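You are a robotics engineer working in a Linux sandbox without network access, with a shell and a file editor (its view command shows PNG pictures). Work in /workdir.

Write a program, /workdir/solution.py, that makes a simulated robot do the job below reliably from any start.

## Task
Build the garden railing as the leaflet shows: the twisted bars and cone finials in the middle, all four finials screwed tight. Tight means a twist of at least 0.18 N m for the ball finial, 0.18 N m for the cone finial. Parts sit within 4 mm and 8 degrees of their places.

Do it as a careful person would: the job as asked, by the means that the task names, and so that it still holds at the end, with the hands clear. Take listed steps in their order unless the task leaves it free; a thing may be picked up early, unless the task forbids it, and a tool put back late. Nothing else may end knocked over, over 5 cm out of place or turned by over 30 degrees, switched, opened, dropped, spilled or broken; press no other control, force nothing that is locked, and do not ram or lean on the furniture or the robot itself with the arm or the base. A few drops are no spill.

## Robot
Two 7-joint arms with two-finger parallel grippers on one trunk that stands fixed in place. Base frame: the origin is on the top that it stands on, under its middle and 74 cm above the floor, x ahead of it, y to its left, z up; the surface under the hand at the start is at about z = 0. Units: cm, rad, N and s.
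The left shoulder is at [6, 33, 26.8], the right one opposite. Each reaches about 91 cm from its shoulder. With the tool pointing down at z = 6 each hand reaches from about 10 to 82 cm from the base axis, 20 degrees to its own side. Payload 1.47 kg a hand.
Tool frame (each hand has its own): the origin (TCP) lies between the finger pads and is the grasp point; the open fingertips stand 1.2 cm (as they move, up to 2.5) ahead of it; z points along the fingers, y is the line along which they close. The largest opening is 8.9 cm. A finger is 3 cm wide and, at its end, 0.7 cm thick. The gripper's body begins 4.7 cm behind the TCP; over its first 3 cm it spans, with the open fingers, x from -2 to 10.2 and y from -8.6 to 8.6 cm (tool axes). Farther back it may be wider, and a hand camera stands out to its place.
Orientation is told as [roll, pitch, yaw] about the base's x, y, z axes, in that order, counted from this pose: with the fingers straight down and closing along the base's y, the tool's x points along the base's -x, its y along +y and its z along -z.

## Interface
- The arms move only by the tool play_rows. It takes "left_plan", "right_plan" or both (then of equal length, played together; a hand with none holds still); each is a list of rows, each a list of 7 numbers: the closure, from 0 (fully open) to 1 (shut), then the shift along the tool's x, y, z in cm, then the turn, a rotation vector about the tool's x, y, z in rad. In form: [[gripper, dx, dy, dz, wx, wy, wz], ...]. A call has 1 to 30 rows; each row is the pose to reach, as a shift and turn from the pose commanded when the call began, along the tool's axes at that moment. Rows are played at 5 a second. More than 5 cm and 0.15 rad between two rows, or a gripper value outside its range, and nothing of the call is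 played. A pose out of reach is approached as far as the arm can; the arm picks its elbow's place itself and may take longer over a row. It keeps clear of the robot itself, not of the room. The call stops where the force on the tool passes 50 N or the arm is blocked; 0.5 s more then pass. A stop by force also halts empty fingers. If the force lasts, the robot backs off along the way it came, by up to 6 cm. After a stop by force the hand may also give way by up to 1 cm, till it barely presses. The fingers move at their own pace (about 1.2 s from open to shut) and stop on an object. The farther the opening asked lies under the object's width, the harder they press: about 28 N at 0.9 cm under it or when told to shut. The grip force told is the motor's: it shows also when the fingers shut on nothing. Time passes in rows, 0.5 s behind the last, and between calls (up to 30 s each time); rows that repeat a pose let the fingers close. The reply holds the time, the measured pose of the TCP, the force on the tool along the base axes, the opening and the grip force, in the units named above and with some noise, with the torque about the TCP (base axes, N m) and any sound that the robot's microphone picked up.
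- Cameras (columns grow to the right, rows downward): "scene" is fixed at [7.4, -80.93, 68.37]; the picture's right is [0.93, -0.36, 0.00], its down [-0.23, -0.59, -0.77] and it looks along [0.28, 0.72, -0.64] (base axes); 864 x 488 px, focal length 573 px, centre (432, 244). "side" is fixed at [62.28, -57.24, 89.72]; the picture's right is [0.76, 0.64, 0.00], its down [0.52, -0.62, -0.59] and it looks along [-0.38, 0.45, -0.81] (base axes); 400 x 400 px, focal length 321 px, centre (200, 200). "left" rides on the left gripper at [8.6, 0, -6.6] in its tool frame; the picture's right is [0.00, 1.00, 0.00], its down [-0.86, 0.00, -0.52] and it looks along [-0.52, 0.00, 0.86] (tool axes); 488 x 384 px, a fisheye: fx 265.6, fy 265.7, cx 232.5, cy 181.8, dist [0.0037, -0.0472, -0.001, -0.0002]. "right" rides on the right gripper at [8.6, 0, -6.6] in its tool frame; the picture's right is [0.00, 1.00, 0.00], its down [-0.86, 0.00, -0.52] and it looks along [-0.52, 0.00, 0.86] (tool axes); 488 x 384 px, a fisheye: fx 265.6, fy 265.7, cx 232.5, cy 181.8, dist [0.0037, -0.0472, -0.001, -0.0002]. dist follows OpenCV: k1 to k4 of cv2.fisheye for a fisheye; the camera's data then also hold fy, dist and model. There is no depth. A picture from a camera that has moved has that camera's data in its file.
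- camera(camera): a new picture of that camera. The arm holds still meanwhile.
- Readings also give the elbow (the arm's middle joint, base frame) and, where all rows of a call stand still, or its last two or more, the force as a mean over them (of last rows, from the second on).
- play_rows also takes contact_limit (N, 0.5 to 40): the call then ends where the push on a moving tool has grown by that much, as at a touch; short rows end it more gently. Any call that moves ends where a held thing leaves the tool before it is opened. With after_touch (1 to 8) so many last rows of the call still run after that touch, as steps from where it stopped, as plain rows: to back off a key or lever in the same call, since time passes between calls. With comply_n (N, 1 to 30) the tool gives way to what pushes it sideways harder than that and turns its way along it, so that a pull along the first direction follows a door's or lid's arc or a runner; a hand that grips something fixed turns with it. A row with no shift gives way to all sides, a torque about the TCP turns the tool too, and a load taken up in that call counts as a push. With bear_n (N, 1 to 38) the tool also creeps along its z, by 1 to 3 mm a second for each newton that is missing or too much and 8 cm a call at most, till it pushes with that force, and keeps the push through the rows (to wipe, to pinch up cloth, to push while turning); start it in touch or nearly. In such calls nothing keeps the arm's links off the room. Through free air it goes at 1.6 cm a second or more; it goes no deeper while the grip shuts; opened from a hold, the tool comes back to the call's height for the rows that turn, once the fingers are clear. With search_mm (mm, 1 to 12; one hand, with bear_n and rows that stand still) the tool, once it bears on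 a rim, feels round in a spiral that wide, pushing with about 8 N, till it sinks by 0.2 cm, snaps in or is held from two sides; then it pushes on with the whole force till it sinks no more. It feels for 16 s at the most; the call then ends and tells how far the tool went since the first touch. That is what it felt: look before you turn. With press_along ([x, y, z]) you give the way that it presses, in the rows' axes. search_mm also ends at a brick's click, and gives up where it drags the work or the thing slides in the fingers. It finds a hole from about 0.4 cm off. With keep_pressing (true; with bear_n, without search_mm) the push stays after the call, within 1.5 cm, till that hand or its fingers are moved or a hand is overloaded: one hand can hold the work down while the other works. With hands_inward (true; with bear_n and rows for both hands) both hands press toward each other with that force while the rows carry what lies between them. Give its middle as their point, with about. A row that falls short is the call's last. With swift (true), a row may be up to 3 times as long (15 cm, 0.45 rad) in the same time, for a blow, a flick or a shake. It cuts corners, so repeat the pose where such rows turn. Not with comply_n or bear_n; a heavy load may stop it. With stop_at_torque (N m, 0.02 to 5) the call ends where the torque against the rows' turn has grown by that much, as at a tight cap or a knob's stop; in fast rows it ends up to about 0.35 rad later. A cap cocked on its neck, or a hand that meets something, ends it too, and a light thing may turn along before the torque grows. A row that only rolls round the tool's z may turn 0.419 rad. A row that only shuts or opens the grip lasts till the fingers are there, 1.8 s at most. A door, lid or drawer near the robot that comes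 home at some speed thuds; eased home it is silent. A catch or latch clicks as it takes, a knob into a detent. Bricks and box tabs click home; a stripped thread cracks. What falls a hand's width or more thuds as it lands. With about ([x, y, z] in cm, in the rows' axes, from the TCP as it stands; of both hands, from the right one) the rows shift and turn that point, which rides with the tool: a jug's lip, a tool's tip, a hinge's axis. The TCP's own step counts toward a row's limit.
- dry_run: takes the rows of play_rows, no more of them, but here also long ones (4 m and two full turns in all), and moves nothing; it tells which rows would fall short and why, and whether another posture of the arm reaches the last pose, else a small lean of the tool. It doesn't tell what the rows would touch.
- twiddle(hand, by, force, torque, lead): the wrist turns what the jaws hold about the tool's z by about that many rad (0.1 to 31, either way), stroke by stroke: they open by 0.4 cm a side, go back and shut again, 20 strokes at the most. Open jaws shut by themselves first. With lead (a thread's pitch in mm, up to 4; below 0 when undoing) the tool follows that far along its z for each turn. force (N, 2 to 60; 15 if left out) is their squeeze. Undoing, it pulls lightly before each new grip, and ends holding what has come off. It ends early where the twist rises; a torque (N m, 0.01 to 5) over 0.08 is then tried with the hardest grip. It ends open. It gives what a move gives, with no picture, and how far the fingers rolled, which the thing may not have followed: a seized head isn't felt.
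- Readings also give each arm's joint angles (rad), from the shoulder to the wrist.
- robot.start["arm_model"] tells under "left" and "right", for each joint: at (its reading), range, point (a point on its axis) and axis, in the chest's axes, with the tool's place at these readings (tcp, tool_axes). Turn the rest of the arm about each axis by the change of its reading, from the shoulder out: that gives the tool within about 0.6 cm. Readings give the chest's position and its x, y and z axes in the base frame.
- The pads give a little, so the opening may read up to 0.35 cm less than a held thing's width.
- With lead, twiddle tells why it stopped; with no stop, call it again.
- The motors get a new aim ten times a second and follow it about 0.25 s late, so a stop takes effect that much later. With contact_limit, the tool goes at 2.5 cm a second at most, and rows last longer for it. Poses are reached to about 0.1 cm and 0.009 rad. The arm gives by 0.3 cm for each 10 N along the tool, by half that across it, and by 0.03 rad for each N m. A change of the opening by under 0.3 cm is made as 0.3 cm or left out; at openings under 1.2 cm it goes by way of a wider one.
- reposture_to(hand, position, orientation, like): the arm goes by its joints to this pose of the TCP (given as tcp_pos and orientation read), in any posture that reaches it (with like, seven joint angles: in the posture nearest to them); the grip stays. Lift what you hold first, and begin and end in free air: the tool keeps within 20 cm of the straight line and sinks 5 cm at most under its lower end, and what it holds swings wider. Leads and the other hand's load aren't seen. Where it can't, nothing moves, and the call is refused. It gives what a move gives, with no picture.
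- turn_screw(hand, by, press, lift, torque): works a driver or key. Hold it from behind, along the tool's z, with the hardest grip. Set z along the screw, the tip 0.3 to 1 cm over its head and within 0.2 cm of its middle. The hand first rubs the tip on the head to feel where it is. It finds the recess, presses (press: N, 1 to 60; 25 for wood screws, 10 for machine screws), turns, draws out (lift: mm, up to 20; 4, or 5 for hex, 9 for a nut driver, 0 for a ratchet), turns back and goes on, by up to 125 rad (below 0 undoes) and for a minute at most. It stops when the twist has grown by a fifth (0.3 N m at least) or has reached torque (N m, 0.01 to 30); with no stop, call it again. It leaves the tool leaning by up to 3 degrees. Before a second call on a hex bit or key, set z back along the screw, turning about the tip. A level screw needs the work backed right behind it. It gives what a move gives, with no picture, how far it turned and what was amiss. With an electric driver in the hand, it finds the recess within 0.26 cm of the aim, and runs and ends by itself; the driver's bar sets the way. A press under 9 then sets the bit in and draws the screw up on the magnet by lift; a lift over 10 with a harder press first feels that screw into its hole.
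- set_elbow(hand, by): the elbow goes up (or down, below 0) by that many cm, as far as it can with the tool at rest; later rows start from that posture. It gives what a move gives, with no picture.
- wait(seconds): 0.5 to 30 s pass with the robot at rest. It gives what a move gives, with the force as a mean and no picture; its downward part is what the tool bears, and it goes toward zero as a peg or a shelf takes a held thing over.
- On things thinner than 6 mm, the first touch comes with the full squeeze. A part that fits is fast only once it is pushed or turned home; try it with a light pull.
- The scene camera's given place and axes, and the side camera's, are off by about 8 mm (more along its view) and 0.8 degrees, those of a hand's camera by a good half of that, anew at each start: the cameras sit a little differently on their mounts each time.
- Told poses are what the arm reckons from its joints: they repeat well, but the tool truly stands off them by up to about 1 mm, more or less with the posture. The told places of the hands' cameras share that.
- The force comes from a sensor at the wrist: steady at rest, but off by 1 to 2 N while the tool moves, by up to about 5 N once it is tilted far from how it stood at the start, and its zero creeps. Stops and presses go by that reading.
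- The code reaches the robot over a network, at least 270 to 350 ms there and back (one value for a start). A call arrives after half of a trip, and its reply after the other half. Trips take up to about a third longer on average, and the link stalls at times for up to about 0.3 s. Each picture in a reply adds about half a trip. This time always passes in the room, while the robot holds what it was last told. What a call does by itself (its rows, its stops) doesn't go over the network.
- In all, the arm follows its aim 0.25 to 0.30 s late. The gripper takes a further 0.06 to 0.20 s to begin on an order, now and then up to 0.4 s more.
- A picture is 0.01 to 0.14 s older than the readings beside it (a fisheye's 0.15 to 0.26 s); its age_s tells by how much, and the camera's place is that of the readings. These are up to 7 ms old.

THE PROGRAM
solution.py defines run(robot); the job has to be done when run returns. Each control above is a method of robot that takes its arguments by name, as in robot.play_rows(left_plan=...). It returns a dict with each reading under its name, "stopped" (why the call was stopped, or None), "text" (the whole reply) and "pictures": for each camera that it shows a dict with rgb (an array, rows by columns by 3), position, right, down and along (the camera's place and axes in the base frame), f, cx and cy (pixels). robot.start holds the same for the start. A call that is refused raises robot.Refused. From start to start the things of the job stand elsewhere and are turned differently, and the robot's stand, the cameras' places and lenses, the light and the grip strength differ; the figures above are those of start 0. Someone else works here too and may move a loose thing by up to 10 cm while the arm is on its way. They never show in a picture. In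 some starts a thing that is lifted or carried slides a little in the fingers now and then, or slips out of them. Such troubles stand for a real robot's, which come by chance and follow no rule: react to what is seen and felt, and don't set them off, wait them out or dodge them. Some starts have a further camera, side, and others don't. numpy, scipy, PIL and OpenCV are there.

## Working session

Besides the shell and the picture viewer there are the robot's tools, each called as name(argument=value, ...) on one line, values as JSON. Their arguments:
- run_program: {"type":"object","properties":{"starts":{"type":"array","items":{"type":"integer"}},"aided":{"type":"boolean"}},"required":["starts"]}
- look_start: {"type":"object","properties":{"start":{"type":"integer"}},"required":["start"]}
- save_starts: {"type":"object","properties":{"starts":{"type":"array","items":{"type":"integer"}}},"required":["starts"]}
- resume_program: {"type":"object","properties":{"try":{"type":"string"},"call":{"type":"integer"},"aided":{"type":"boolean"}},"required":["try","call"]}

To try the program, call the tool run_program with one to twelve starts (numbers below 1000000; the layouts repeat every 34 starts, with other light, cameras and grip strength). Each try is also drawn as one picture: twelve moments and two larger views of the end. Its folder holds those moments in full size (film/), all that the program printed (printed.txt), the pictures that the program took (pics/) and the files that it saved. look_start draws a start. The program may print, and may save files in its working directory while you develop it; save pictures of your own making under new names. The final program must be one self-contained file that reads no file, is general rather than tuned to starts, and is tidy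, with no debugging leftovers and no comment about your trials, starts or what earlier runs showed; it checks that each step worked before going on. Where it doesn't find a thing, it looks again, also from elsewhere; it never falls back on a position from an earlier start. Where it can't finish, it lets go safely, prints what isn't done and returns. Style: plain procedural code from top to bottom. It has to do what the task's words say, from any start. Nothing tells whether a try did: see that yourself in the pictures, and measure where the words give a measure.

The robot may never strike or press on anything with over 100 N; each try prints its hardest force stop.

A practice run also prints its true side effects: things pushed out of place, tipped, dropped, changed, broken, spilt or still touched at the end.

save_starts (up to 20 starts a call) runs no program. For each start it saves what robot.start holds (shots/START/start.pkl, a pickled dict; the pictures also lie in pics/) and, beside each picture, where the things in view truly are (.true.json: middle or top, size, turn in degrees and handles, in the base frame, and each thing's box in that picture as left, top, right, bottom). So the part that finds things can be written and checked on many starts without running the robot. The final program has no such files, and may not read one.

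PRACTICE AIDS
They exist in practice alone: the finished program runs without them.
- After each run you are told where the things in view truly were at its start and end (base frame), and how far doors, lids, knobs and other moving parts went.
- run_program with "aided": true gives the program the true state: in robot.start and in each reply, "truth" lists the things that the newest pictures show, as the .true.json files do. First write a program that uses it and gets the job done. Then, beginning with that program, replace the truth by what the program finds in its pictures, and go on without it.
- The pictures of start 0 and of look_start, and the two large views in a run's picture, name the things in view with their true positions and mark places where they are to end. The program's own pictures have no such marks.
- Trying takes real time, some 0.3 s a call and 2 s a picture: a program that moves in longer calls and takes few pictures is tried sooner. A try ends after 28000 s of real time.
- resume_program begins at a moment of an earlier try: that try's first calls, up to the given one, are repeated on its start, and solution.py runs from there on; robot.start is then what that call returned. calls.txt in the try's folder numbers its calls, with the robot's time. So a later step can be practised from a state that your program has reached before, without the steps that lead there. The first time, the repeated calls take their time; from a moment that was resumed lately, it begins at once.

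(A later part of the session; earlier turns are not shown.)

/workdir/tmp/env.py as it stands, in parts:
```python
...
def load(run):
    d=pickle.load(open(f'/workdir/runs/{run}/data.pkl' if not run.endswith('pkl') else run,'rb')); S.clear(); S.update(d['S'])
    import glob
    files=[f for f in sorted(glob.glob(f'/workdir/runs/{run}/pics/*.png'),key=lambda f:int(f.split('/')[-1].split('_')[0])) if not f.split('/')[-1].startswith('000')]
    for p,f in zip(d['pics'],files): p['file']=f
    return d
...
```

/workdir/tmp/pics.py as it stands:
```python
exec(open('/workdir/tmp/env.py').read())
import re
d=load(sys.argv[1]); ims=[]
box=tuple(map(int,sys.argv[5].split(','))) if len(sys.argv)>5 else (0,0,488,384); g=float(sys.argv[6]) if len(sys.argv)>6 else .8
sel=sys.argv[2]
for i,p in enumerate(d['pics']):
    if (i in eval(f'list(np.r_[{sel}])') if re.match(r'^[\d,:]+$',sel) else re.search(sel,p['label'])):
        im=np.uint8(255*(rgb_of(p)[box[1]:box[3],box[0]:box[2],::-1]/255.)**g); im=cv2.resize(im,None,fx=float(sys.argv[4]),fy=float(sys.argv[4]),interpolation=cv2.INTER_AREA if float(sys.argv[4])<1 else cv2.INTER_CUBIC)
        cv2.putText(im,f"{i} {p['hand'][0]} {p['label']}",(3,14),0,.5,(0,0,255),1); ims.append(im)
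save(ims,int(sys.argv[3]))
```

```bash
cd /workdir; cat tmp/env.py; echo ------; cat tmp/f4.py; echo -----; cat tmp/ed.py; echo ----; grep -n "ASTRAY\|identify\|found\|stock\|in place\|short of" runs/019_start242/log.txt | cut -c1-220 | head -80
```

```text
import sys,pickle
sys.path.insert(0,'/workdir/tmp')
src=''.join(open(f'/workdir/dev/{n}').read() for n in open('/workdir/dev/parts.txt').read().split())
exec(src)
from mont import mont
def load(run):
    d=pickle.load(open(f'/workdir/runs/{run}/data.pkl' if not run.endswith('pkl') else run,'rb')); S.clear(); S.update(d['S'])
    import glob
    files=[f for f in sorted(glob.glob(f'/workdir/runs/{run}/pics/*.png'),key=lambda f:int(f.split('/')[-1].split('_')[0])) if not f.split('/')[-1].startswith('000')]
    for p,f in zip(d['pics'],files): p['file']=f
    return d
def rgb_of(p): return p['rgb'] if 'rgb' in p else cv2.imread(p['file'])[:,:,::-1].copy()
def view_of(p):
    v=dict(p,rgb=rgb_of(p)); v['dist']=[float(k) for k in v['dist']]; v['image']=cv2.GaussianBlur(np.float32(v['rgb']),(0,0),.6); v['free']=np.ones(v['image'].shape[:2],np.uint8)
    if v['hand']: remount(v)
    return v
def overlay(v,items,box=None,sc=3,g=.7):
    x0,y0,x1,y1=box or (0,0,v['rgb'].shape[1],v['rgb'].shape[0])
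    im=np.uint8(255*(v['rgb'][y0:y1,x0:x1,::-1]/255.)**g); im=cv2.resize(im,None,fx=sc,fy=sc,interpolation=cv2.INTER_CUBIC)
    for it in items:
        if isinstance(it,np.ndarray): px=project(v,it)
        else:
            m=outline(v,apply(it[1],it[0]['points']),it[0])
            if not m: continue
            px=m[3]
        for p in px:
            q=((p-(x0,y0)+.5)*sc-.5)
            if abs(q).max()<1e4: cv2.circle(im,(int(q[0]*16),int(q[1]*16)),16,(0,255,0),-1,cv2.LINE_AA,4)
    return im
def save(ims,cols): cv2.imwrite('/workdir/tmp/a.png',mont(ims,cols,1))
def truths(d):
    allt={}
    for T in [d['start'].get('truth',[])]+[p['truth'] or [] for p in d['pics']]:
        for t in T: allt[t['name'],tuple(np.round(np.array(t['centre'])/2)) if t['name'] not in ('foot rail','railing leaflet','bar block','rail rest') else 0]=t
    out=[]
    for t in allt.values():
        if not any(u['name']==t['name'] and norm(np.array(u['centre'])-t['centre'])<1 for u in out): out.append(t)
    return out
SURVEY=[136,137,138,139,140,141,142,144,145,153,157,158]
KIND={'foot rail':'foot','plain bar':'plain','twisted bar':'twisted','copper knuckle':'knuckle','straight rail':'straight','scrolled rail':'scrolled','ball finial':'ball','cone finial':'cone','bar block':'block','rail rest':'rest','railing leaflet':'leaflet'}
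HALF={'foot':2.3,'plain':9.5,'twisted':9.5,'knuckle':1.5,'straight':.4,'scrolled':1.6,'ball':1.95,'cone':2.75,'block':2,'rest':.6,'leaflet':13.3}
LOG=[]
def debug(*a): LOG.append(a)
def compare(things,T):
    out=[]
    for t in things:
        grp=[g for g in (RAILS,BARS,('knuckle',),FINIALS) if t['kind'] in g]
        if not grp: continue
        C=[u for u in T if KIND[u['name']] in grp[0]]
        if not C: out.append(t['kind'][:3]+'?'); continue
        mid=apply(t['pose'],(0,0,HALF[t['kind']])); u=min(C,key=lambda u:norm(mid-u['centre']))
        e=mid-u['centre']; tl=np.degrees(lean(t['pose'])); dt=abs(tl-u['tilt'])
        if t['kind'] in('knuckle','straight'): dt=min(dt,abs(180-tl-u['tilt']))
        bad=norm(e)>.6 or dt>15 or KIND[u['name']]!=t['kind']
        out.append((bad,f"{'BAD ' if bad else ''}{t['kind'][:3]}{'/'+u['name'][:3] if KIND[u['name']]!=t['kind'] else ''} e{norm(e[:2]):.1f},{e[2]:.1f} t{tl:.0f}/{u['tilt']}"))
    return out
------
exec(open('/workdir/tmp/env.py').read())
import glob
for run in sorted(x.split('/')[-2] for x in glob.glob(f'/workdir/runs/{sys.argv[1]}/data.pkl')):
    d=load(run); S.update(doubts=[],failed=[],busy='left',parked=dict.fromkeys(HANDS,True),mount={h:np.zeros(6) for h in HANDS},dice=np.random.default_rng(0))
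    n=next(k for k,p in enumerate(d['pics']) if p['label'].startswith('take')); P=d['pics'][:n]
    get=lambda l:[view_of(p) for p in P if p['label']==l]
    overview=lambda:get('over'); foot_views=lambda:get('cal'); park=lambda h:0; asked=[]; left=[view_of(p) for p in P if p['label'].startswith('study')]
    blocks=[p for p in P if p['label']=='block']
    def view_at(point,*a):
        if DEV['label']=='block': return [view_of(blocks.pop(0))] if blocks else []
        asked.append(DEV['label'])
        if left: return [view_of(left.pop(0))]
        if len(asked)==1: return [view_of(P[0])]
        return []
    LOG.clear(); t0=time.time()
    first_survey()
    T=truths({'start':d['start'],'pics':P}); R=compare(S['things'],T)
    print(run,'|',' ; '.join(r[1] for r in R if r[0] or r[1][:3] in('scr','str')),'| miss',[k for k in COUNTS if missing(k)],'asked',len(asked),'min',min(l[2] for l in LOG if l[0]=='found'),round(time.time()-t0),flush=True)
    if len(sys.argv)>2:
        for l in LOG: print('   ',*l)
-----
def sub(p, pairs):
    s=open(p).read()
    for a,b in pairs:
        assert s.count(a)==1,(p,a,s.count(a))
        s=s.replace(a,b)
    open(p,'w').write(s)
def between(p,a,b,new):
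    s=open(p).read(); i=s.index(a); j=s.index(b,i); open(p,'w').write(s[:i]+new+s[j:])
P1,P2,P3,P4,P5=['/workdir/dev/'+n for n in ('p1_shapes.py','p2_motion.py','p3_vision.py','p4_find.py','p5_steps.py')]
----
10:[41 p8] identify [ 43.217 -35.391   1.467] [-0.183  0.983 -0.   ] [('sc0.0', 0.79), ('sc0.0', 0.78), ('sc0.0', 0.78), ('sc0.0', 0.78), ('sc0.0', 0.77), ('sc0.0', 0.77)]
11:[41 p8] identify [ 36.86  -36.408   1.69 ] [ 0.182 -0.983  0.   ] [('st0.0', 0.76), ('st0.0', 0.76), ('st0.0', 0.76), ('st0.0', 0.76), ('st0.0', 0.76), ('st0.0', 0.76)]
12:[41 p8] found scrolled 0.79 [ 43.217 -35.391   1.467] 0.0
13:[41 p8] found straight 0.76 [ 36.86  -36.408   1.69 ] 0.0
14:[41 p8] identify [ 29.549 -45.54    1.3  ] [('k0.0', 0.96), ('k0.0', 0.93), ('k1.2', 0.78), ('k1.6', 0.77)]
15:[41 p8] identify [ 39.139 -10.922   1.3  ] [('k0.0', 0.99), ('k1.2', 0.68), ('k1.2', 0.66), ('k1.6', 0.66)]
16:[41 p8] identify [ 24.351 -56.238   1.3  ] [('k0.0', 0.91), ('k0.0', 0.87), ('k1.2', 0.8), ('k1.6', 0.78)]
17:[41 p8] identify [ 9.682 -2.006  1.3  ] [('k0.0', 0.93), ('k1.2', 0.7), ('k1.6', 0.68), ('k1.6', 0.67)]
18:[41 p8] found knuckle 0.99 [ 39.122 -10.827   1.5  ] 0.0
19:[41 p8] found knuckle 0.96 [ 29.635 -45.315   1.5  ] 0.0
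20:[41 p8] found knuckle 0.93 [ 9.746 -1.99   1.5  ] 0.0
21:[41 p8] found knuckle 0.91 [ 24.465 -55.989   1.5  ] 0.0
22:[41 p8] identify [23.377 22.278  1.3  ] [('c0.0', 0.76), ('b0.0', 0.75), ('b1.5', 0.56), ('b1.5', 0.48)]
23:[41 p8] identify [23.088 32.527  1.3  ] [('c1.8', 0.76), ('b1.5', 0.7), ('c1.5', 0.69), ('b1.5', 0.62)]
24:[41 p8] identify [29.07  11.699  1.3  ] [('c1.8', 0.74), ('c1.5', 0.71), ('b1.5', 0.62), ('c1.8', 0.61)]
25:[41 p8] identify [21.206 12.987  1.3  ] [('b1.5', 0.74), ('c1.8', 0.63), ('c1.5', 0.63), ('c0.0', 0.61)]
26:[41 p8] found cone 0.76 [22.98  32.576  1.304] 1.76
27:[41 p8] found ball 0.75 [23.486 22.056  2.   ] 0.0
28:[41 p8] found ball 0.74 [21.173 12.92   1.32 ] 1.52
29:[41 p8] found cone 0.74 [28.916 11.69   1.304] 1.76
45:[168 p29] identify [ 42.958 -35.415   1.71 ] [-0.181  0.984 -0.   ] [('sc0.0', 0.73), ('sc0.0', 0.73), ('sc0.0', 0.73), ('sc0.0', 0.73), ('sc0.0', 0.73), ('sc0.0', 0.72)]
46:[168 p29] identify [ 36.721 -36.559   1.803] [-0.177  0.984  0.   ] [('st0.0', 0.72), ('st0.0', 0.72), ('st0.0', 0.72), ('st0.0', 0.72), ('st0.0', 0.71), ('st0.0', 0.71)]
47:[168 p29] found scrolled 0.73 [ 42.958 -35.415   1.71 ] 0.0
48:[168 p29] found straight 0.72 [ 36.721 -36.559   1.803] 0.0
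49:[168 p29] identify [ 39.122 -10.827   1.3  ] [('k0.0', 0.99), ('k1.2', 0.64), ('k1.6', 0.64), ('k1.6', 0.64)]
50:[168 p29] identify [ 29.635 -45.315   1.3  ] [('k0.0', 0.98), ('k1.2', 0.67), ('k1.6', 0.66), ('k1.2', 0.66)]
51:[168 p29] identify [ 9.746 -1.99   1.3  ] [('k0.0', 1.03), ('k1.6', 0.68), ('k1.6', 0.67), ('k1.2', 0.65)]
52:[168 p29] identify [ 24.465 -55.989   1.3  ] [('k0.0', 0.97), ('k1.2', 0.67), ('k1.6', 0.66), ('k1.2', 0.66)]
53:[168 p29] found knuckle 1.03 [ 9.833 -1.96   1.5  ] 0.0
54:[168 p29] found knuckle 0.99 [ 39.06  -10.982   1.5  ] 0.0
55:[168 p29] found knuckle 0.98 [ 29.564 -45.376   1.5  ] 0.0
56:[168 p29] found knuckle 0.97 [ 24.432 -56.027   1.5  ] 0.0
57:[168 p29] identify [22.98  32.576  1.3  ] [('c1.8', 0.81), ('c1.5', 0.76), ('b1.5', 0.7), ('b1.5', 0.6)]
58:[168 p29] identify [23.486 22.056  1.3  ] [('b0.0', 0.8), ('c0.0', 0.71), ('b1.5', 0.55), ('c1.5', 0.47)]
59:[168 p29] identify [21.173 12.92   1.3  ] [('b1.5', 0.85), ('c1.5', 0.71), ('c1.8', 0.67), ('b1.5', 0.67)]
60:[168 p29] identify [28.916 11.69   1.3  ] [('c1.8', 0.76), ('c1.5', 0.69), ('b1.5', 0.64), ('c1.5', 0.59)]
61:[168 p29] found ball 0.85 [21.216 13.041  1.32 ] 1.52
62:[168 p29] found cone 0.81 [23.081 32.697  1.304] 1.76
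63:[168 p29] found ball 0.8 [23.587 22.156  2.   ] 0.0
64:[168 p29] found cone 0.76 [28.94  11.648  1.304] 1.76
65:[168 p29] stock lea[60.3 -8.8 -0. ] foo[ 23.5 -12.    0. ] twi[41.9 14.9  0.8] pla[42.2  9.9  0.8] twi[42.5  4.9  0.8] pla[42.9 -0.1  0.8] blo[42.4  7.4  0. ] scr[ 43.  -35.4   1.3] str[ 36.7 -36.6   1.4] knu[ 9.8 -2.
72:[207 p30] ASTRAY the part has left the fingers
76:[247 p38] in place plain 0.23
77:[247 p38] in place twisted 0.3
78:[247 p38] in place plain 0.23
79:[247 p38] in place scrolled 0.71
80:[247 p38] in place straight 0.71
81:[247 p38] in place knuckle 0.81
82:[247 p38] in place knuckle 0.78
83:[247 p38] in place knuckle 0.8
84:[247 p38] in place knuckle 0.78
85:[247 p38] in place ball 0.69
86:[247 p38] in place cone 0.68
87:[247 p38] in place ball 0.72
88:[247 p38] in place cone 0.7
94:[247 p38] identify [48.568  1.867  9.294] [0.098 0.073 0.993] [('tw0.1', 0.47), ('tw0.1', 0.4), ('tw0.1', 0.39), ('tw0.1', 0.35), ('tw0.1', 0.34), ('tw0.1', 0.32)]
95:[247 p38] identify [46.789 10.693  0.75 ] [ 0.068 -0.998 -0.   ] [('tw1.6', 0.64), ('tw1.6', 0.62), ('tw1.6', 0.62), ('tw1.6', 0.61), ('tw1.6', 0.6), ('tw1.6', 0.58)]
96:[247 p38] identify [21.007 -8.33   7.029] [ 0.241 -0.062  0.969] [('tw0.3', 0.44), ('tw0.3', 0.44), ('tw0.3', 0.41), ('tw0.3', 0.39), ('tw0.3', 0.38), ('tw0.3', 0.36)]
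97:[247 p38] found twisted 0.64 [46.874  9.446  0.75 ] 1.57
104:[266 p40] identify [46.76   9.795  0.75 ] [ 0.067 -0.998 -0.   ] [('tw1.6', 0.48), ('tw1.6', 0.48), ('tw1.6', 0.47), ('tw1.6', 0.46), ('tw1.6', 0.46), ('tw1.6', 0.42)]
105:[266 p40] identify [57.644 11.853  6.759] [-0.08   0.223  0.972] [('tw0.2', 0.23), ('tw0.2', 0.22), ('tw0.2', 0.21), ('tw0.2', 0.2), ('tw0.2', 0.19), ('tw0.2', 0.19)]
106:[266 p40] identify [47.08   5.901  0.75 ] [-0.073  0.997  0.   ] [('tw1.6', 0.49), ('tw1.6', 0.48), ('tw1.6', 0.48), ('tw1.6', 0.48), ('tw1.6', 0.47), ('tw1.6', 0.47)]
107:[266 p40] short of ['twisted']
113:[311 p45] identify [56.903 13.091 13.655] [-0.337  0.316  0.887] [('tw0.5', 0.32), ('tw0.5', 0.28), ('tw0.5', 0.28), ('tw0.4', 0.27), ('tw0.5', 0.23), ('tw0.5', 0.22)]
114:[311 p45] identify [47.01   6.504  0.75 ] [-0.076  0.997  0.   ] [('tw1.6', 0.49), ('tw1.6', 0.48), ('tw1.6', 0.48), ('tw1.6', 0.48), ('tw1.6', 0.47), ('tw1.6', 0.46)]
115:[311 p45] identify [ 58.354 -30.913   8.262] [0.519 0.029 0.855] [('tw0.5', 0.26), ('tw0.5', 0.26), ('tw0.5', 0.25), ('tw0.5', 0.25), ('tw0.6', 0.24), ('tw0.6', 0.24)]
116:[311 p45] short of ['twisted']
127:[370 p50] identify [57.017 14.137 14.481] [-0.34   0.168  0.925] [('tw0.4', 0.27), ('tw0.4', 0.27), ('tw0.4', 0.24), ('tw0.4', 0.23), ('tw0.4', 0.22), ('tw0.4', 0.19)]
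128:[370 p50] identify [47.012  6.586  0.75 ] [-0.075  0.997 -0.   ] [('tw1.6', 0.5), ('tw1.6', 0.49), ('tw1.6', 0.48), ('tw1.6', 0.48), ('tw1.6', 0.48), ('tw1.6', 0.47)]
129:[370 p50] identify [ 58.725 -30.733   9.005] [ 0.537 -0.019  0.844] [('tw0.6', 0.27), ('tw0.6', 0.26), ('tw0.6', 0.26), ('tw0.6', 0.24), ('tw0.6', 0.22), ('tw0.6', 0.22)]
130:[370 p50] found twisted 0.5 [46.919  7.833  0.75 ] 1.57
137:[391 p51] identify [47.473  4.702  0.75 ] [-0.071  0.998  0.   ] [('tw1.6', 0.44), ('tw1.6', 0.43), ('tw1.6', 0.42), ('tw1.6', 0.41), ('tw1.6', 0.41), ('tw1.6', 0.41)]
138:[391 p51] identify [59.781 12.582  8.188] [-0.316  0.177  0.932] [('tw0.4', 0.27), ('tw0.4', 0.27), ('tw0.4', 0.25), ('tw0.4', 0.25), ('tw0.4', 0.25), ('tw0.4', 0.23)]
139:[391 p51] identify [57.388 12.704  7.095] [-0.094  0.194  0.976] [('tw0.2', 0.34), ('tw0.2', 0.31), ('tw0.2', 0.3), ('tw0.2', 0.3), ('tw0.2', 0.29), ('tw0.2', 0.28)]
140:[391 p51] short of ['twisted']
147:[457 p56] identify [58.443 12.735  7.84 ] [-0.195  0.153  0.969] [('tw0.3', 0.27), ('tw0.2', 0.26), ('tw0.2', 0.26), ('tw0.2', 0.25), ('tw0.2', 0.25), ('tw0.2', 0.21)]
148:[457 p56] identify [47.392  6.013  0.75 ] [-0.068  0.998 -0.   ] [('tw1.6', 0.45), ('tw1.6', 0.44), ('tw1.6', 0.44), ('tw1.6', 0.44), ('tw1.6', 0.43), ('tw1.6', 0.43)]
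149:[457 p56] identify [56.435 12.952  8.443] [-0.163  0.207  0.965] [('tw0.3', 0.35), ('tw0.3', 0.35), ('tw0.3', 0.29), ('tw0.3', 0.28), ('tw0.3', 0.28), ('tw0.3', 0.27)]
150:[457 p56] short of ['twisted']
157:[498 p61] identify [58.874 12.757  6.999] [-0.197  0.134  0.971] [('tw0.2', 0.28), ('tw0.2', 0.24), ('tw0.2', 0.24), ('tw0.3', 0.23), ('tw0.3', 0.22), ('tw0.3', 0.2)]
```

```bash
cd /workdir; cat dev/p3_vision.py; sed -n 1,228p dev/p1_shapes.py | grep -n "BOXES\|def \|^[A-Z_, ]* =" | cut -c1-200
```

```text
# ---------------------------------------------------------------- pictures and outline fits

def make_view(picture, hand=None):
    left, _, right = np.linalg.svd(np.array([picture["right"], picture["down"], picture["along"]], float).T)
    view = {key: np.asarray(picture[key]).tolist() for key in ("f", "fy", "cx", "cy", "dist") if key in picture}
    view.update(hand=hand, told=pose(picture["position"], left @ right))
    view["eye"] = view["told"]
    view["image"] = cv2.GaussianBlur(np.float32(picture["rgb"]), (0, 0), 0.6)
    view["free"] = np.ones(view["image"].shape[:2], np.uint8)
    if hand:
        view.update(tool=tool_now(hand), gap=gap_now(hand), joints={each: joints_now(each) for each in HANDS})
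        remount(view)
    return view


def remount(view):
    """Applies the hand's camera correction and masks the gripper and the dark corners of the lens."""
    view["eye"] = nudged(view["told"], S["mount"][view["hand"]])
    rows, columns = np.indices(view["free"].shape)
    lit = np.hypot(columns - view["cx"], rows - view["cy"]) < 0.96 * view["f"]
    gripper = [(shape([*finger_solids(view["gap"]), PALM]), view["tool"])]
    view["free"] = np.uint8(lit & ~covered(view, gripper, 5 if S["mount"][view["hand"]].any() else 31))


def look(hand):
    return make_view(S["robot"].camera(camera=hand)["pictures"][hand], hand)


def project(view, points):
    local = (points - view["eye"][:3, 3]) @ view["eye"][:3, :3]
    if "dist" in view:
        radius = np.maximum(np.hypot(local[..., 0], local[..., 1]), 1e-9)
        angle = np.arctan2(radius, local[..., 2])
        square, k = np.minimum(angle, 1.2) ** 2, view["dist"]
        scale = angle * (1 + square * (k[0] + square * (k[1] + square * (k[2] + square * k[3])))) / radius
    else:
        scale = 1 / np.maximum(local[..., 2], 1e-3)
    return np.stack([view["f"] * local[..., 0] * scale + view["cx"],
                     view.get("fy", view["f"]) * local[..., 1] * scale + view["cy"]], -1)


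def rays(view, pixels):
    plane = (np.asarray(pixels, float) - (view["cx"], view["cy"])) / (view["f"], view.get("fy", view["f"]))
    radius = np.maximum(np.linalg.norm(plane, axis=-1), 1e-9)
    angle = np.arctan(radius)
    if "dist" in view:
        k = view["dist"]
        for _ in range(8):
            square = np.minimum(angle, 1.2) ** 2
            angle = radius / (1 + square * (k[0] + square * (k[1] + square * (k[2] + square * k[3]))))
    local = np.concatenate([plane * (np.sin(angle) / radius)[..., None], np.cos(angle)[..., None]], -1)
    return local @ view["eye"][:3, :3].T


def sample(image, pixels):
    pixels = np.float32(np.clip(pixels, -1e4, 1e4))
    return cv2.remap(image, pixels[..., 0], pixels[..., 1], cv2.INTER_LINEAR, borderMode=cv2.BORDER_CONSTANT)


def hull(view, points, index):
    """The corners of a convex solid that make its outline, in order."""
    out = points[index] - view["eye"][:3, 3]
    ahead = out.mean(0) / norm(out.mean(0))
    if (out @ ahead).min() < 0.2 or ahead @ view["eye"][:3, 2] < 0.05:
        return None
    right = np.cross(view["eye"][:3, 1], ahead)
    flat = np.stack([out @ right, out @ np.cross(ahead, right)], 1) / (out @ ahead)[:, None]
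    return index[cv2.convexHull(np.float32(flat * 1000), returnPoints=False).ravel()]


def silhouette(view, points, model, zoom=1, hulls=None):
    mask = np.zeros(np.array(view["free"].shape) * zoom, np.uint8)
    shares = np.linspace(0, 1, 7)[None, :-1, None]
    for corners in hulls or [hull(view, points, index) for index in model["solids"]]:
        if corners is not None:
            line = points[corners][:, None] * (1 - shares) + points[np.roll(corners, -1)][:, None] * shares
            polygon = np.clip((project(view, line.reshape(-1, 3)) + 0.5) * zoom - 0.5, -1e4, 1e4)
            cv2.fillPoly(mask, [np.int32(np.round(polygon * 16))], 1, cv2.LINE_8, 4)
    return mask


def covered(view, parts, margin=5):
    """The picture's pixels on or next to the given (shape, pose) pairs."""
    mask = np.zeros_like(view["free"])
    for model, frame in parts:
        mask |= silhouette(view, apply(frame, model["points"]), model)
    return cv2.dilate(mask, np.ones((margin, margin), np.uint8)) > 0


def without(view, parts):
    return dict(view, free=np.uint8((view["free"] > 0) & ~covered(view, parts)))


def stations(view, points, loop, step):
    """Evenly spaced places round a loop of corners: (corner, next corner, share, pixel, outward normal)."""
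    after = np.roll(loop, -1)
    lengths = np.clip(np.linalg.norm(project(view, points[loop]) - project(view, points[after]), axis=1), 1e-6, 600)
    ends = np.r_[0, np.cumsum(lengths)]
    marks = np.arange(step / 2, ends[-1], step)
    k = np.searchsorted(ends, marks) - 1
    first, second, share = loop[k], after[k], ((marks - ends[k]) / lengths[k])[:, None]
    places = points[first] + (points[second] - points[first]) * share
    pixels = project(view, places)
    tangent = project(view, places + (points[second] - points[first]) * 1e-3) - pixels
    return first, second, share, pixels, tangent[:, ::-1] * (1, -1) / np.maximum(np.hypot(*tangent.T), 1e-12)[:, None]


def within(polygon, pixels, margin):
    return np.array([cv2.pointPolygonTest(polygon, tuple(map(float, pixel)), True) > margin for pixel in pixels], bool)


def outline(view, points, model, step=2.5):
    """Stations on the visible outline and hole rims, each with the colour that rises outward across its edge."""
    hulls = [hull(view, points, index) for index in model["solids"]]
    pieces = [stations(view, points, corners, step) for corners in hulls if corners is not None]
    if not sum(len(piece[0]) for piece in pieces):
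        return None
    marks = [np.concatenate(column) for column in zip(*pieces)]
    outside = marks[3][:, None] + marks[4][:, None] * np.array([[1.2], [3.0]])
    seen = sample(silhouette(view, points, model, 2, hulls), outside * 2 + 0.5).max(1) == 0
    pieces = [(*marks, model["colours"][marks[0]] * seen[:, None])]
    for rim, lower in model["holes"]:
        mouth = np.float32(project(view, points[rim]))
        if cv2.contourArea(mouth, True) > -8:
            continue
        marks, sign = stations(view, points, rim[::-1], step * 0.6), 1
        if lower is not None:
            sign = np.where(within(np.float32(project(view, points[lower])), marks[3], 0), -1, 1)[:, None]
            below = stations(view, points, lower[::-1], step * 0.6)
            pieces.append((*below, -model["colours"][below[0]] * within(mouth, below[3], 1)[:, None]))
        pieces.append((*marks, model["colours"][marks[0]] * sign))
    marks = [np.concatenate(column) for column in zip(*pieces)]
    seen = marks[5].any(1) & (sample(view["free"], marks[3][:, None] + marks[4][:, None] * np.array([[-2.0], [3.0]])).min(1) > 0)
    return [column[seen] for column in marks] if seen.any() else None


def edge_offsets(view, pixels, normal, colours, reach):
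    """How far along each normal the picture's edge lies, and how clear it is (0 to 1)."""
    offsets = np.arange(-reach - 2, reach + 2.01, 0.5)
    profile = sample(view["image"], pixels[:, None] + normal[:, None] * offsets[:, None])
    warmth = (profile[..., 0] - profile[..., 2]) / (profile[..., 0] + profile[..., 2] + 12)
    warmer = np.clip((warmth[:, 6:] - warmth[:, :-6]) / 0.08, 0, 1)
    rise, offsets = profile[:, 4:-2] - profile[:, 2:-4], offsets[3:-3]
    slope = np.einsum("nkc,nc->nk", rise, colours[:, :3]) + np.linalg.norm(rise, axis=2) * (colours[:, 3:4] + colours[:, 4:] * warmer)
    peaks = (slope[:, 1:-1] >= slope[:, 2:]) & (slope[:, 1:-1] >= slope[:, :-2])
    score = slope[:, 1:-1] * np.exp(-0.5 * (offsets[1:-1] / reach) ** 2) * peaks
    k, rows = score.argmax(1) + 1, np.arange(len(score))
    before, peak, after = slope[rows, k - 1], slope[rows, k], slope[rows, k + 1]
    fine = np.clip(0.5 * (before - after) / np.minimum(before - 2 * peak + after, -1e-6), -1, 1)
    return offsets[k] + 0.5 * fine, np.clip(peak / 10, 0, 1) * (score.max(1) > 2.5)


def fit(arrange, model, spread, reaches=(8, 5, 3, 2, 2)):
    """Finds the numbers x for which arrange(x), a list of (view, pose of the model), matches the pictures' edges.

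    spread says how far each number may be from zero. The outline may show wider or narrower by the model's swell.
    Returns x and the share of the outline that lies on edges.
    """
    spread = np.r_[spread, model.get("swell", 1e-5)]
    x, quality = np.zeros(len(spread)), 0.0
    for reach in reaches:
        found = []
        for k, (view, frame) in enumerate(arrange(x[:-1])):
            marks = outline(view, apply(frame, model["points"]), model)
            if marks:
                first, second, share, pixels, normal, colours = marks
                offset, weight = edge_offsets(view, pixels, normal, colours, reach)
                own = model["points"][first] * (1 - share) + model["points"][second] * share
                found.append((k, own, normal, (pixels * normal).sum(1) + offset, first <= model["solids"][-1][-1], weight))
        if sum(len(entry[1]) for entry in found) < 8:
            return x[:-1], 0.0

        def misses(numbers):
            scene = arrange(numbers[:-1])
            return np.concatenate([(project(scene[k][0], apply(scene[k][1], own)) * normal).sum(1) + numbers[-1] * outer - edge
                                   for k, own, normal, edge, outer, _ in found])

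        clear, miss = np.concatenate([entry[5] for entry in found]), misses(x)
        jacobian = np.stack([(misses(x + unit * 1e-4) - miss) / 1e-4 for unit in np.eye(len(x))], 1)
        step = np.zeros(len(x))
        for width in (reach, reach / 2, reach / 3, reach / 4, reach / 4):
            weight = clear / (1 + ((miss + jacobian @ step) / width) ** 2) ** 2
            step = -np.linalg.solve(jacobian.T @ (jacobian * weight[:, None]) + np.diag(spread ** -2),
                                    jacobian.T @ (weight * miss) + x / spread ** 2)
        x += step
        quality = float(np.mean((abs(miss + jacobian @ step) < 0.9) & (clear > 0)))
    return x[:-1], quality


def fit_pose(views, model, guess, spread, reaches=(8, 5, 3, 2, 2), about=None):
    """Fits a thing that stands still; spread is along and round the axes of the pose about (its own, if left out)."""
    about = guess if about is None else about
    own = inverse(about) @ guess
    x, quality = fit(lambda x: [(view, nudged(about, x) @ own) for view in views], model, np.maximum(spread, 1e-5), reaches)
    return nudged(about, x) @ own, quality


def facing(point, distance, yaw, pitch=0.0, roll=0.0, right=0.0, down=-0.1):
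    """The tool pose from which the camera sees the point at this distance and at this place in its picture."""
    tool = tool_pose((0, 0, 0), yaw, pitch, roll)
    eye = tool @ LENS
    direction = eye[:3, :3] @ (np.tan(right), np.tan(down), 1)
    return shifted(tool, point - direction / norm(direction) * distance - eye[:3, 3])
14:HANDS = ("left", "right")
15:S = {}  # what the program knows: robot, readings, commanded poses, camera mounts and the things on the table
28:UP = np.array([0.0, 0.0, 1.0])
29:DOWNWARD = np.diag([-1.0, 1.0, -1.0])
32:def turn(vector):
36:def turn_vector(matrix):
40:def pose(place=(0, 0, 0), axes=None):
48:def flat_pose(x, y, z, yaw):
52:def tool_pose(place, yaw, pitch=0.0, roll=0.0):
56:def inverse(frame):
60:def apply(frame, points):
64:def shifted(frame, by):
68:def raised(frame, by):
72:def nudged(frame, six):
77:def between(first, second, share):
82:def apart(first, second):
87:def norm(vector):
91:def wrap(angle, period=2 * np.pi):
95:def spins(count):
99:def heading(vector):
103:def lean(frame):
109:SOCKET_X = (-12.0, -4.0, 4.0, 12.0)
110:SOCKET_TOP, SOCKET_FLOOR = 4.6, 1.2
111:BAR_BODY, BAR_LENGTH, PIN_RADIUS = 13.5, 19.0, 0.4
112:RAIL_THICK, KNUCKLE_HIGH = 0.8, 3.0
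113:BLOCK_X, BLOCK_TOP, BLOCK_FLOOR = (-7.5, -2.5, 2.5, 7.5), 4.0, 0.8
114:LEAFLET_SIDE = [(-9.5, 0.1), (9.1, 26.5), (9.3, 26.3)]
115:SCROLL = [(13.9, 0), (14.7, 0.2), (15.3, 0.75), (15.6, 1.6), (15.45, 2.4), (14.95, 2.95), (14.3, 3.17), (13.7, 2.95),
118:IRON, COPPER, BRASS = (1, 0.3, -0.3, 0, 0), (-0.7, 1.2, 0.8, 0, 0), (0, -0.25, 1.6, 0, 0)
119:GLOSS, STEEL, MIRROR, HOLE = (0.2, 0.06, -0.06, 0, 0.48), (0, 0, 0, 1, 0), (0, 0, 0, 0, 0), (0.6, 0.7, 0.7, 0, 0)
120:BARS, RAILS, FINIALS = ("twisted", "plain"), ("straight", "scrolled"), ("cone", "ball")
121:PROFILES = {  # (radius, height) from the foot up
130:def rectangle(half_x, half_y, x=0.0, y=0.0):
134:def circle(radius, count=24, x=0.0, y=0.0):
138:def level(polygon, z):
142:def prism(polygon, low, high):
146:def lathed(profile):
150:def shape(solids, holes=(), colours=None, rim_colour=HOLE):
161:def joined(parts):
167:def make_shapes():
196:SHAPES = make_shapes()
197:COUNTS = {"twisted": 2, "plain": 2, "straight": 1, "scrolled": 1, "knuckle": 4, "cone": 2, "ball": 2}
198:MIDDLES = {"foot": 0, "block": 0, "leaflet": 0, "twisted": 8, "plain": 8, "straight": 0.4, "scrolled": 0.4, "knuckle": 1.5, "ball": 2, "cone": 2.1}
199:BOXES = {  # what the hands keep clear of: (middle, half sizes, rounding, and any roll) in the thing's own frame
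214:def tip_ahead(gap):
219:def finger_solids(gap):
228:PALM = np.vstack([level(rectangle(2, 4.2), -4.7), level(rectangle(2.3, 5.2), -8), level(rectangle(3.7, 4.5), -13)])
```

```bash
cd /workdir; cat > tmp/ls_over.py <<'E'
exec(open('/workdir/tmp/env.py').read())
import glob
for f in sorted(glob.glob('/workdir/runs/01[3-9]_*/data.pkl')):
    run=f.split('/')[-2]
    try: d=pickle.load(open(f,'rb'))
    except Exception as e: continue
    P=d['pics']; k=8
    while k<len(P):
        if P[k]['label']=='over':
            j=k
            while j<len(P) and P[j]['label']=='over': j+=1
            T={}
            for p in P[k:j]:
                for t in p['truth'] or []: T[t['name'],tuple(np.round(t['centre']))]=t
            B=[(t['name'][:5],t['centre'],t['tilt']) for t in T.values() if (' bar' in t['name'] and t['tilt']>8) or ('rail' in t['name'] and t['name'][:3] in('str','scr') and 3<t['centre'][2]<14)]
            if B: print(run,k,j,B)
            k=j
        else: k+=1
E
python3 tmp/ls_over.py; sed -n 196,213p dev/p1_shapes.py; grep -n "def fixtures" -A14 dev/p2_motion.py; grep -n "def boxes_of" -A8 dev/p2_motion.py; grep -n "def box_distance" -A14 dev/p2_motion.py
```

```text
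013_start137 171 179 [('twist', [37.2, -1.0, 2.8], 76)]
013_start140 75 83 [('twist', [48.9, 4.4, 0.7], 90)]
013_start141 130 138 [('plain', [24.4, -2.2, 1.0], 87), ('twist', [38.9, 27.8, 4.7], 90)]
013_start145 65 73 [('plain', [31.0, -0.4, 3.2], 90)]
013_start145 120 128 [('plain', [31.0, -0.4, 3.2], 90), ('twist', [35.8, 29.6, 4.7], 90)]
013_start157 79 87 [('plain', [41.0, 18.1, 4.6], 90)]
013_start158 82 90 [('twist', [38.7, 9.7, 4.7], 90)]
013_start158 137 145 [('plain', [42.2, 15.5, 4.6], 90), ('twist', [38.7, 9.7, 4.7], 90)]
014_start139 40 48 [('twist', [43.7, 15.1, 12.1], 18)]
014_start144 35 43 [('twist', [45.7, 12.8, 3.2], 108)]
014_start144 45 53 [('twist', [45.5, 12.9, 3.2], 108)]
014_start144 60 68 [('twist', [44.8, 11.1, 2.5], 103)]
014_start158 45 53 [('plain', [42.5, 12.3, 4.6], 90)]
016_start187 29 37 [('twist', [48.7, 20.4, 2.8], 105)]
016_start192 44 52 [('plain', [42.3, 0.2, 2.7], 104)]
016_start195 77 85 [('plain', [49.4, 40.9, 4.6], 90)]
017_start204 23 31 [('twist', [27.5, -5.5, 2.2], 101)]
017_start206 32 40 [('twist', [16.3, -8.5, 0.7], 90), ('twist', [37.3, -12.6, 1.8], 83)]
017_start206 41 49 [('twist', [16.3, -8.5, 0.7], 90), ('twist', [37.3, -12.6, 1.8], 83)]
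017_start206 50 58 [('twist', [16.3, -8.5, 0.7], 90), ('twist', [37.3, -12.6, 1.8], 83)]
017_start206 60 68 [('twist', [16.2, -8.5, 0.9], 88), ('twist', [37.3, -12.6, 1.8], 83)]
017_start206 70 78 [('twist', [16.2, -8.5, 0.9], 88), ('twist', [37.3, -12.6, 1.8], 83)]
017_start207 97 105 [('scrol', [37.8, -16.5, 3.6], 56)]
017_start207 107 115 [('scrol', [37.8, -16.5, 3.6], 56)]
017_start207 119 127 [('scrol', [37.8, -16.5, 3.6], 56)]
017_start207 129 137 [('scrol', [37.8, -16.5, 3.6], 56)]
017_start207 139 147 [('scrol', [37.8, -16.5, 3.6], 56)]
017_start209 23 31 [('twist', [34.6, 2.6, 0.7], 90)]
017_start209 32 40 [('twist', [34.6, 2.6, 0.7], 90), ('twist', [31.0, -18.5, 3.1], 107)]
017_start209 41 49 [('twist', [34.6, 2.6, 0.7], 90), ('twist', [31.0, -18.5, 3.1], 107), ('plain', [37.2, -27.1, 1.7], 98)]
017_start209 50 58 [('twist', [34.6, 2.6, 0.7], 90), ('twist', [31.0, -18.5, 3.1], 107), ('plain', [37.2, -27.1, 1.7], 98)]
017_start209 60 68 [('twist', [34.6, 2.6, 0.7], 90), ('twist', [31.0, -18.5, 3.1], 107), ('plain', [35.6, -28.1, 0.6], 90)]
017_start209 70 78 [('twist', [34.6, 2.6, 0.7], 90), ('twist', [35.3, -23.4, 0.7], 90), ('plain', [35.9, -28.2, 0.6], 90)]
017_start212 23 31 [('twist', [24.5, -5.5, 2.6], 104)]
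017_start212 32 40 [('twist', [24.5, -5.5, 2.6], 104), ('twist', [23.0, 10.9, 0.7], 90)]
017_start212 41 49 [('twist', [24.5, -5.5, 2.6], 104), ('twist', [23.0, 11.1, 0.7], 90), ('plain', [16.1, 0.2, 3.2], 74)]
017_start212 50 58 [('plain', [29.9, -15.5, 0.6], 90), ('twist', [24.6, -5.7, 2.6], 104), ('twist', [23.0, 11.1, 0.7], 90), ('plain', [16.1, 0.2, 3.2], 74)]
017_start212 60 68 [('plain', [29.9, -15.5, 0.6], 90), ('twist', [24.6, -5.7, 2.6], 104), ('twist', [23.0, 11.1, 0.7], 90), ('plain', [16.1, 0.2, 3.2], 74)]
017_start212 70 78 [('plain', [29.9, -15.5, 0.6], 90), ('twist', [24.6, -5.7, 2.6], 104), ('twist', [23.0, 11.1, 0.7], 90), ('plain', [16.1, 0.2, 3.2], 74)]
017_start215 23 31 [('twist', [31.2, -10.7, 2.4], 79)]
017_start215 32 40 [('twist', [31.2, -10.7, 2.4], 79)]
017_start215 41 49 [('twist', [31.2, -10.7, 2.4], 79), ('plain', [41.1, -30.0, 2.4], 79)]
017_start215 50 58 [('twist', [31.2, -10.7, 2.4], 79), ('plain', [41.1, -30.0, 2.4], 79)]
017_start215 60 68 [('twist', [31.2, -10.7, 2.4], 79), ('plain', [49.6, -33.8, 0.6], 90)]
017_start215 70 78 [('twist', [31.2, -10.7, 2.4], 79), ('plain', [49.6, -33.8, 0.6], 90)]
018_start216 74 82 [('twist', [31.8, -12.0, 0.7], 90)]
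018_start216 116 124 [('plain', [27.1, 11.1, 0.6], 90), ('twist', [31.8, -12.0, 0.7], 90)]
018_start216 148 156 [('plain', [27.2, 11.0, 0.6], 90), ('twist', [31.8, -12.0, 0.7], 90)]
018_start216 163 171 [('plain', [25.7, 23.3, 0.6], 90), ('twist', [32.8, -11.5, 0.7], 90)]
018_start216 183 191 [('plain', [25.6, 23.7, 0.6], 90), ('twist', [32.8, -11.5, 0.7], 90)]
018_start216 214 222 [('plain', [25.6, 23.7, 0.6], 90), ('twist', [32.8, -11.5, 0.7], 90)]
018_start216 225 233 [('plain', [25.6, 23.7, 0.6], 90), ('twist', [32.8, -11.5, 0.7], 90)]
018_start216 237 245 [('plain', [25.6, 23.7, 0.6], 90), ('twist', [32.8, -11.5, 0.7], 90)]
018_start216 251 259 [('plain', [25.6, 23.7, 0.6], 90), ('twist', [33.0, -11.4, 0.7], 90)]
018_start216 265 273 [('plain', [25.6, 23.7, 0.6], 90), ('twist', [32.9, -11.4, 0.7], 90)]
018_start219 35 43 [('twist', [35.9, -21.5, 2.3], 79)]
018_start219 57 65 [('twist', [29.1, -4.8, 0.7], 90)]
018_start222 35 43 [('twist', [24.8, 0.2, 1.2], 95)]
018_start222 99 107 [('twist', [24.8, 0.2, 1.2], 95)]
018_start222 126 134 [('twist', [24.8, 0.2, 1.2], 95)]
018_start223 140 148 [('strai', [45.8, 23.4, 3.8], 15)]
018_start224 204 212 [('scrol', [36.2, 1.8, 9.2], 147)]
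018_start225 67 75 [('twist', [38.5, -9.0, 2.5], 79)]
018_start225 113 121 [('twist', [27.0, 0.8, 0.7], 90)]
018_start225 172 180 [('twist', [18.4, 5.4, 0.7], 90)]
019_start1043 30 38 [('twist', [31.0, -21.5, 0.7], 90)]
019_start1043 48 56 [('twist', [31.0, -21.5, 0.7], 90)]
019_start1043 59 67 [('twist', [31.0, -21.5, 0.7], 90)]
019_start1043 71 79 [('twist', [31.0, -21.5, 0.7], 90)]
019_start1043 83 91 [('twist', [31.0, -21.5, 0.7], 90)]
019_start1043 95 103 [('twist', [31.0, -21.5, 0.7], 90)]
019_start1044 32 40 [('twist', [31.1, -5.1, 0.7], 90)]
019_start1044 43 51 [('twist', [31.1, -5.1, 0.7], 90)]
019_start1044 55 63 [('twist', [31.1, -5.1, 0.7], 90)]
019_start1044 77 85 [('twist', [48.4, 16.0, 0.7], 90)]
019_start1044 88 96 [('twist', [48.4, 16.0, 0.7], 90)]
019_start241 77 85 [('twist', [9.4, -9.5, 6.6], 81), ('plain', [0.7, -10.0, 2.8], 105)]
019_start241 93 101 [('twist', [-66.6, -29.9, -73.3], 90), ('plain', [0.6, -10.0, 2.8], 105)]
019_start241 127 135 [('twist', [-66.6, -29.9, -73.3], 90), ('plain', [0.6, -10.0, 2.8], 105)]
019_start241 166 174 [('twist', [-66.6, -29.9, -73.3], 90), ('plain', [0.6, -10.0, 2.8], 105)]
019_start241 181 189 [('twist', [-66.6, -29.9, -73.3], 90), ('plain', [0.6, -10.0, 2.8], 105)]
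019_start241 191 199 [('twist', [-66.6, -29.9, -73.3], 90), ('plain', [0.6, -10.0, 2.8], 105)]
019_start241 208 216 [('twist', [-66.6, -29.9, -73.3], 90), ('plain', [0.6, -10.0, 2.8], 105)]
019_start241 220 228 [('twist', [-66.6, -29.9, -73.3], 90), ('plain', [0.6, -10.0, 2.8], 105)]
019_start241 236 244 [('twist', [-66.6, -29.9, -73.3], 90), ('plain', [0.6, -10.0, 2.8], 105)]
019_start241 251 259 [('twist', [-66.6, -29.9, -73.3], 90), ('plain', [0.6, -10.0, 2.8], 105)]
019_start241 266 274 [('twist', [-66.6, -29.9, -73.3], 90), ('plain', [0.6, -10.0, 2.8], 105)]
019_start241 284 292 [('twist', [-66.6, -29.9, -73.3], 90), ('plain', [0.6, -10.0, 2.8], 105)]
019_start241 296 304 [('twist', [-66.6, -29.9, -73.3], 90), ('plain', [0.6, -10.0, 2.8], 105)]
019_start241 308 316 [('twist', [-66.6, -29.9, -73.3], 90), ('plain', [-0.3, -9.1, 2.0], 100)]
019_start241 320 328 [('twist', [-66.6, -29.9, -73.3], 90), ('plain', [-0.5, -8.1, 2.0], 100)]
019_start241 332 340 [('twist', [-66.6, -29.9, -73.3], 90), ('plain', [-0.7, -7.4, 1.9], 100)]
019_start241 344 352 [('twist', [-66.6, -29.9, -73.3], 90), ('plain', [-0.7, -7.4, 1.9], 100)]
019_start241 356 364 [('twist', [-66.6, -29.9, -73.3], 90), ('plain', [-0.9, -6.6, 1.9], 99)]
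019_start241 368 376 [('twist', [-66.6, -29.9, -73.3], 90), ('plain', [-0.9, -6.6, 1.9], 99)]
019_start241 380 388 [('twist', [-66.6, -29.9, -73.3], 90), ('plain', [-0.3, -7.7, 1.1], 94)]
019_start241 392 400 [('twist', [-66.6, -29.9, -73.3], 90), ('plain', [-0.4, -7.5, 1.1], 94)]
019_start241 404 412 [('twist', [-66.6, -29.9, -73.3], 90), ('plain', [-2.0, -4.3, 0.6], 90)]
019_start241 416 424 [('twist', [-66.6, -29.9, -73.3], 90), ('plain', [-2.0, -4.3, 0.6], 90)]
019_start242 30 38 [('twist', [21.2, -9.4, 3.3], 90)]
019_start242 67 75 [('twist', [21.2, -9.4, 3.3], 90)]
019_start242 86 94 [('twist', [21.2, -9.4, 3.3], 90)]
019_start242 95 103 [('twist', [21.2, -9.4, 3.3], 90)]
019_start242 109 117 [('twist', [21.2, -9.4, 3.3], 90)]
019_start242 128 136 [('twist', [21.2, -9.4, 3.3], 90)]
019_start242 140 148 [('twist', [21.2, -9.4, 3.3], 90)]
019_start242 149 157 [('twist', [21.2, -9.4, 3.3], 90)]
019_start242 163 171 [('twist', [21.2, -9.4, 3.3], 90)]
019_start242 196 204 [('twist', [19.1, -7.8, 4.0], 69)]
019_start242 207 215 [('twist', [19.1, -7.8, 4.0], 69)]
019_start242 218 226 [('twist', [19.1, -7.8, 4.0], 69)]
019_start242 229 237 [('twist', [19.1, -7.8, 4.0], 69)]
019_start242 240 248 [('twist', [19.1, -7.8, 4.0], 69)]
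019_start242 251 259 [('twist', [19.1, -7.8, 4.0], 69)]
019_start242 260 268 [('twist', [19.1, -7.8, 4.0], 69)]
SHAPES = make_shapes()
COUNTS = {"twisted": 2, "plain": 2, "straight": 1, "scrolled": 1, "knuckle": 4, "cone": 2, "ball": 2}
MIDDLES = {"foot": 0, "block": 0, "leaflet": 0, "twisted": 8, "plain": 8, "straight": 0.4, "scrolled": 0.4, "knuckle": 1.5, "ball": 2, "cone": 2.1}
BOXES = {  # what the hands keep clear of: (middle, half sizes, rounding, and any roll) in the thing's own frame
    "foot": [((0, 0, 1.3), (16, 1.6, 1.3), 0), *[((x, 0, 0.45), (1.5, 6.6, 0.45), 0) for x in (-14, 14)],
             *[((x, 0, 3.6), (1.3, 1.3, 1), 0) for x in SOCKET_X]],
    **{kind: [((0, 0, 6.7), (0.1, 0.1, 6.1), 0.65), ((0, 0, 16), (0, 0, 2.65), 0.45)] for kind in BARS},
    "straight": [((0, 0, 0.4), (13.8, 1.2, 0.4), 0)],
    "scrolled": [((0, 0, 0.4), (14, 1.2, 0.4), 0), *[((x, 0, 1.6), (1.2, 1.2, 1.6), 0) for x in (-14.4, 14.4)]],
    "knuckle": [((0, 0, 1.5), (0, 0, 0.4), 1.35)],
    "ball": [((0, 0, 1.7), (0, 0, 0.9), 1.35)],
    "cone": [((0, 0, 1.6), (0, 0, 0.8), 1.3), ((0, 0, 4), (0, 0, 0.9), 0.7)],
    "block": [((0, 0, 2), (10.5, 3.75, 2), 0)],
    "rest": [((0, 0, 0.6), (8.6, 8.2, 0.6), 0)],
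    "leaflet": [((0, 1.4, 12.2), (21.4, 16.2, 2), 0.15, 0.958), ((0, 5, 8), (21, 4.5, 8), 0.7)],
}


147:def fixtures(skip=()):
148-    """Rounded boxes for the things on the table, the walls and the robot's post."""
149-    boxes = [(pose((0, 0, 4)), (0, 0, 4), 5.5), (pose((-3, 0, 10)), (6, 2, 0.5), 2), (pose((-6, 0, 45)), (4, 0, 35), 3)]
150-    return boxes + [box for thing in besides(*skip) for box in boxes_of(thing)] + S["room"]
151-
152-
153-def obstacles(hand, skip=(), alone=False):
154-    """The fixtures and the other arm, as it stands or, for a hand that works alone, as it is parked."""
155-    points, axes, tools = chain(other(hand), (PARKED if alone else joints_now(other(hand)))[None])
156-    centres, radii = link_spheres(points, axes)
157-    margin = 6.7 if alone or S["parked"][other(hand)] else 1
158-    arm = [(pose(centre), (0, 0, 0), radius + margin) for centre, radius in zip([*centres[0], shoulder(other(hand))], [*radii, 7])]
159-    arm += [(frame, half, rounding + 1.5) for frame, half, rounding in column(other(hand))]
160-    return fixtures(skip) + arm + [(tools[0] @ pose((2.5, 0, -12)), (5, 5, 12), 4.5)]
161-
141:def boxes_of(thing):
142-    """Rounded boxes (frame, half sizes, rounding) that cover a thing."""
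143-    return [(thing["pose"] @ pose(middle, turn((sum(roll), 0, 0))), half, rounding)
144-            for middle, half, rounding, *roll in BOXES[thing["kind"]]]
145-
146-
147-def fixtures(skip=()):
148-    """Rounded boxes for the things on the table, the walls and the robot's post."""
149-    boxes = [(pose((0, 0, 4)), (0, 0, 4), 5.5), (pose((-3, 0, 10)), (6, 2, 0.5), 2), (pose((-6, 0, 45)), (4, 0, 35), 3)]
163:def box_distance(boxes, centres):
164-    """Distance of each point from the nearest box."""
165-    nearest = np.full(centres.shape[:-1], np.inf, np.float32)
166-    centres = centres.astype(np.float32)
167-    for frame, half, rounding in boxes:
168-        out = abs((centres - np.float32(frame[:3, 3])) @ np.float32(frame[:3, :3])) - np.float32(half)
169-        inside = np.minimum(np.maximum(np.maximum(out[..., 0], out[..., 1]), out[..., 2]), 0)
170-        np.maximum(out, 0, out=out)
171-        np.minimum(nearest, np.sqrt(np.einsum("...k,...k", out, out)) + inside - rounding, out=nearest)
172-    return nearest
173-
174-
175-def arm_spheres(hand, joints, spheres):
176-    """For each posture the centres of these tool spheres and then of the links' spheres, and the radii of all."""
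177-    points, axes, tools = chain(hand, joints)
```

```bash
cd /workdir; python3 tmp/pics.py 019_start242 30,31,32,33,34,35,36,37 4 1
```

```text
(no output)
```

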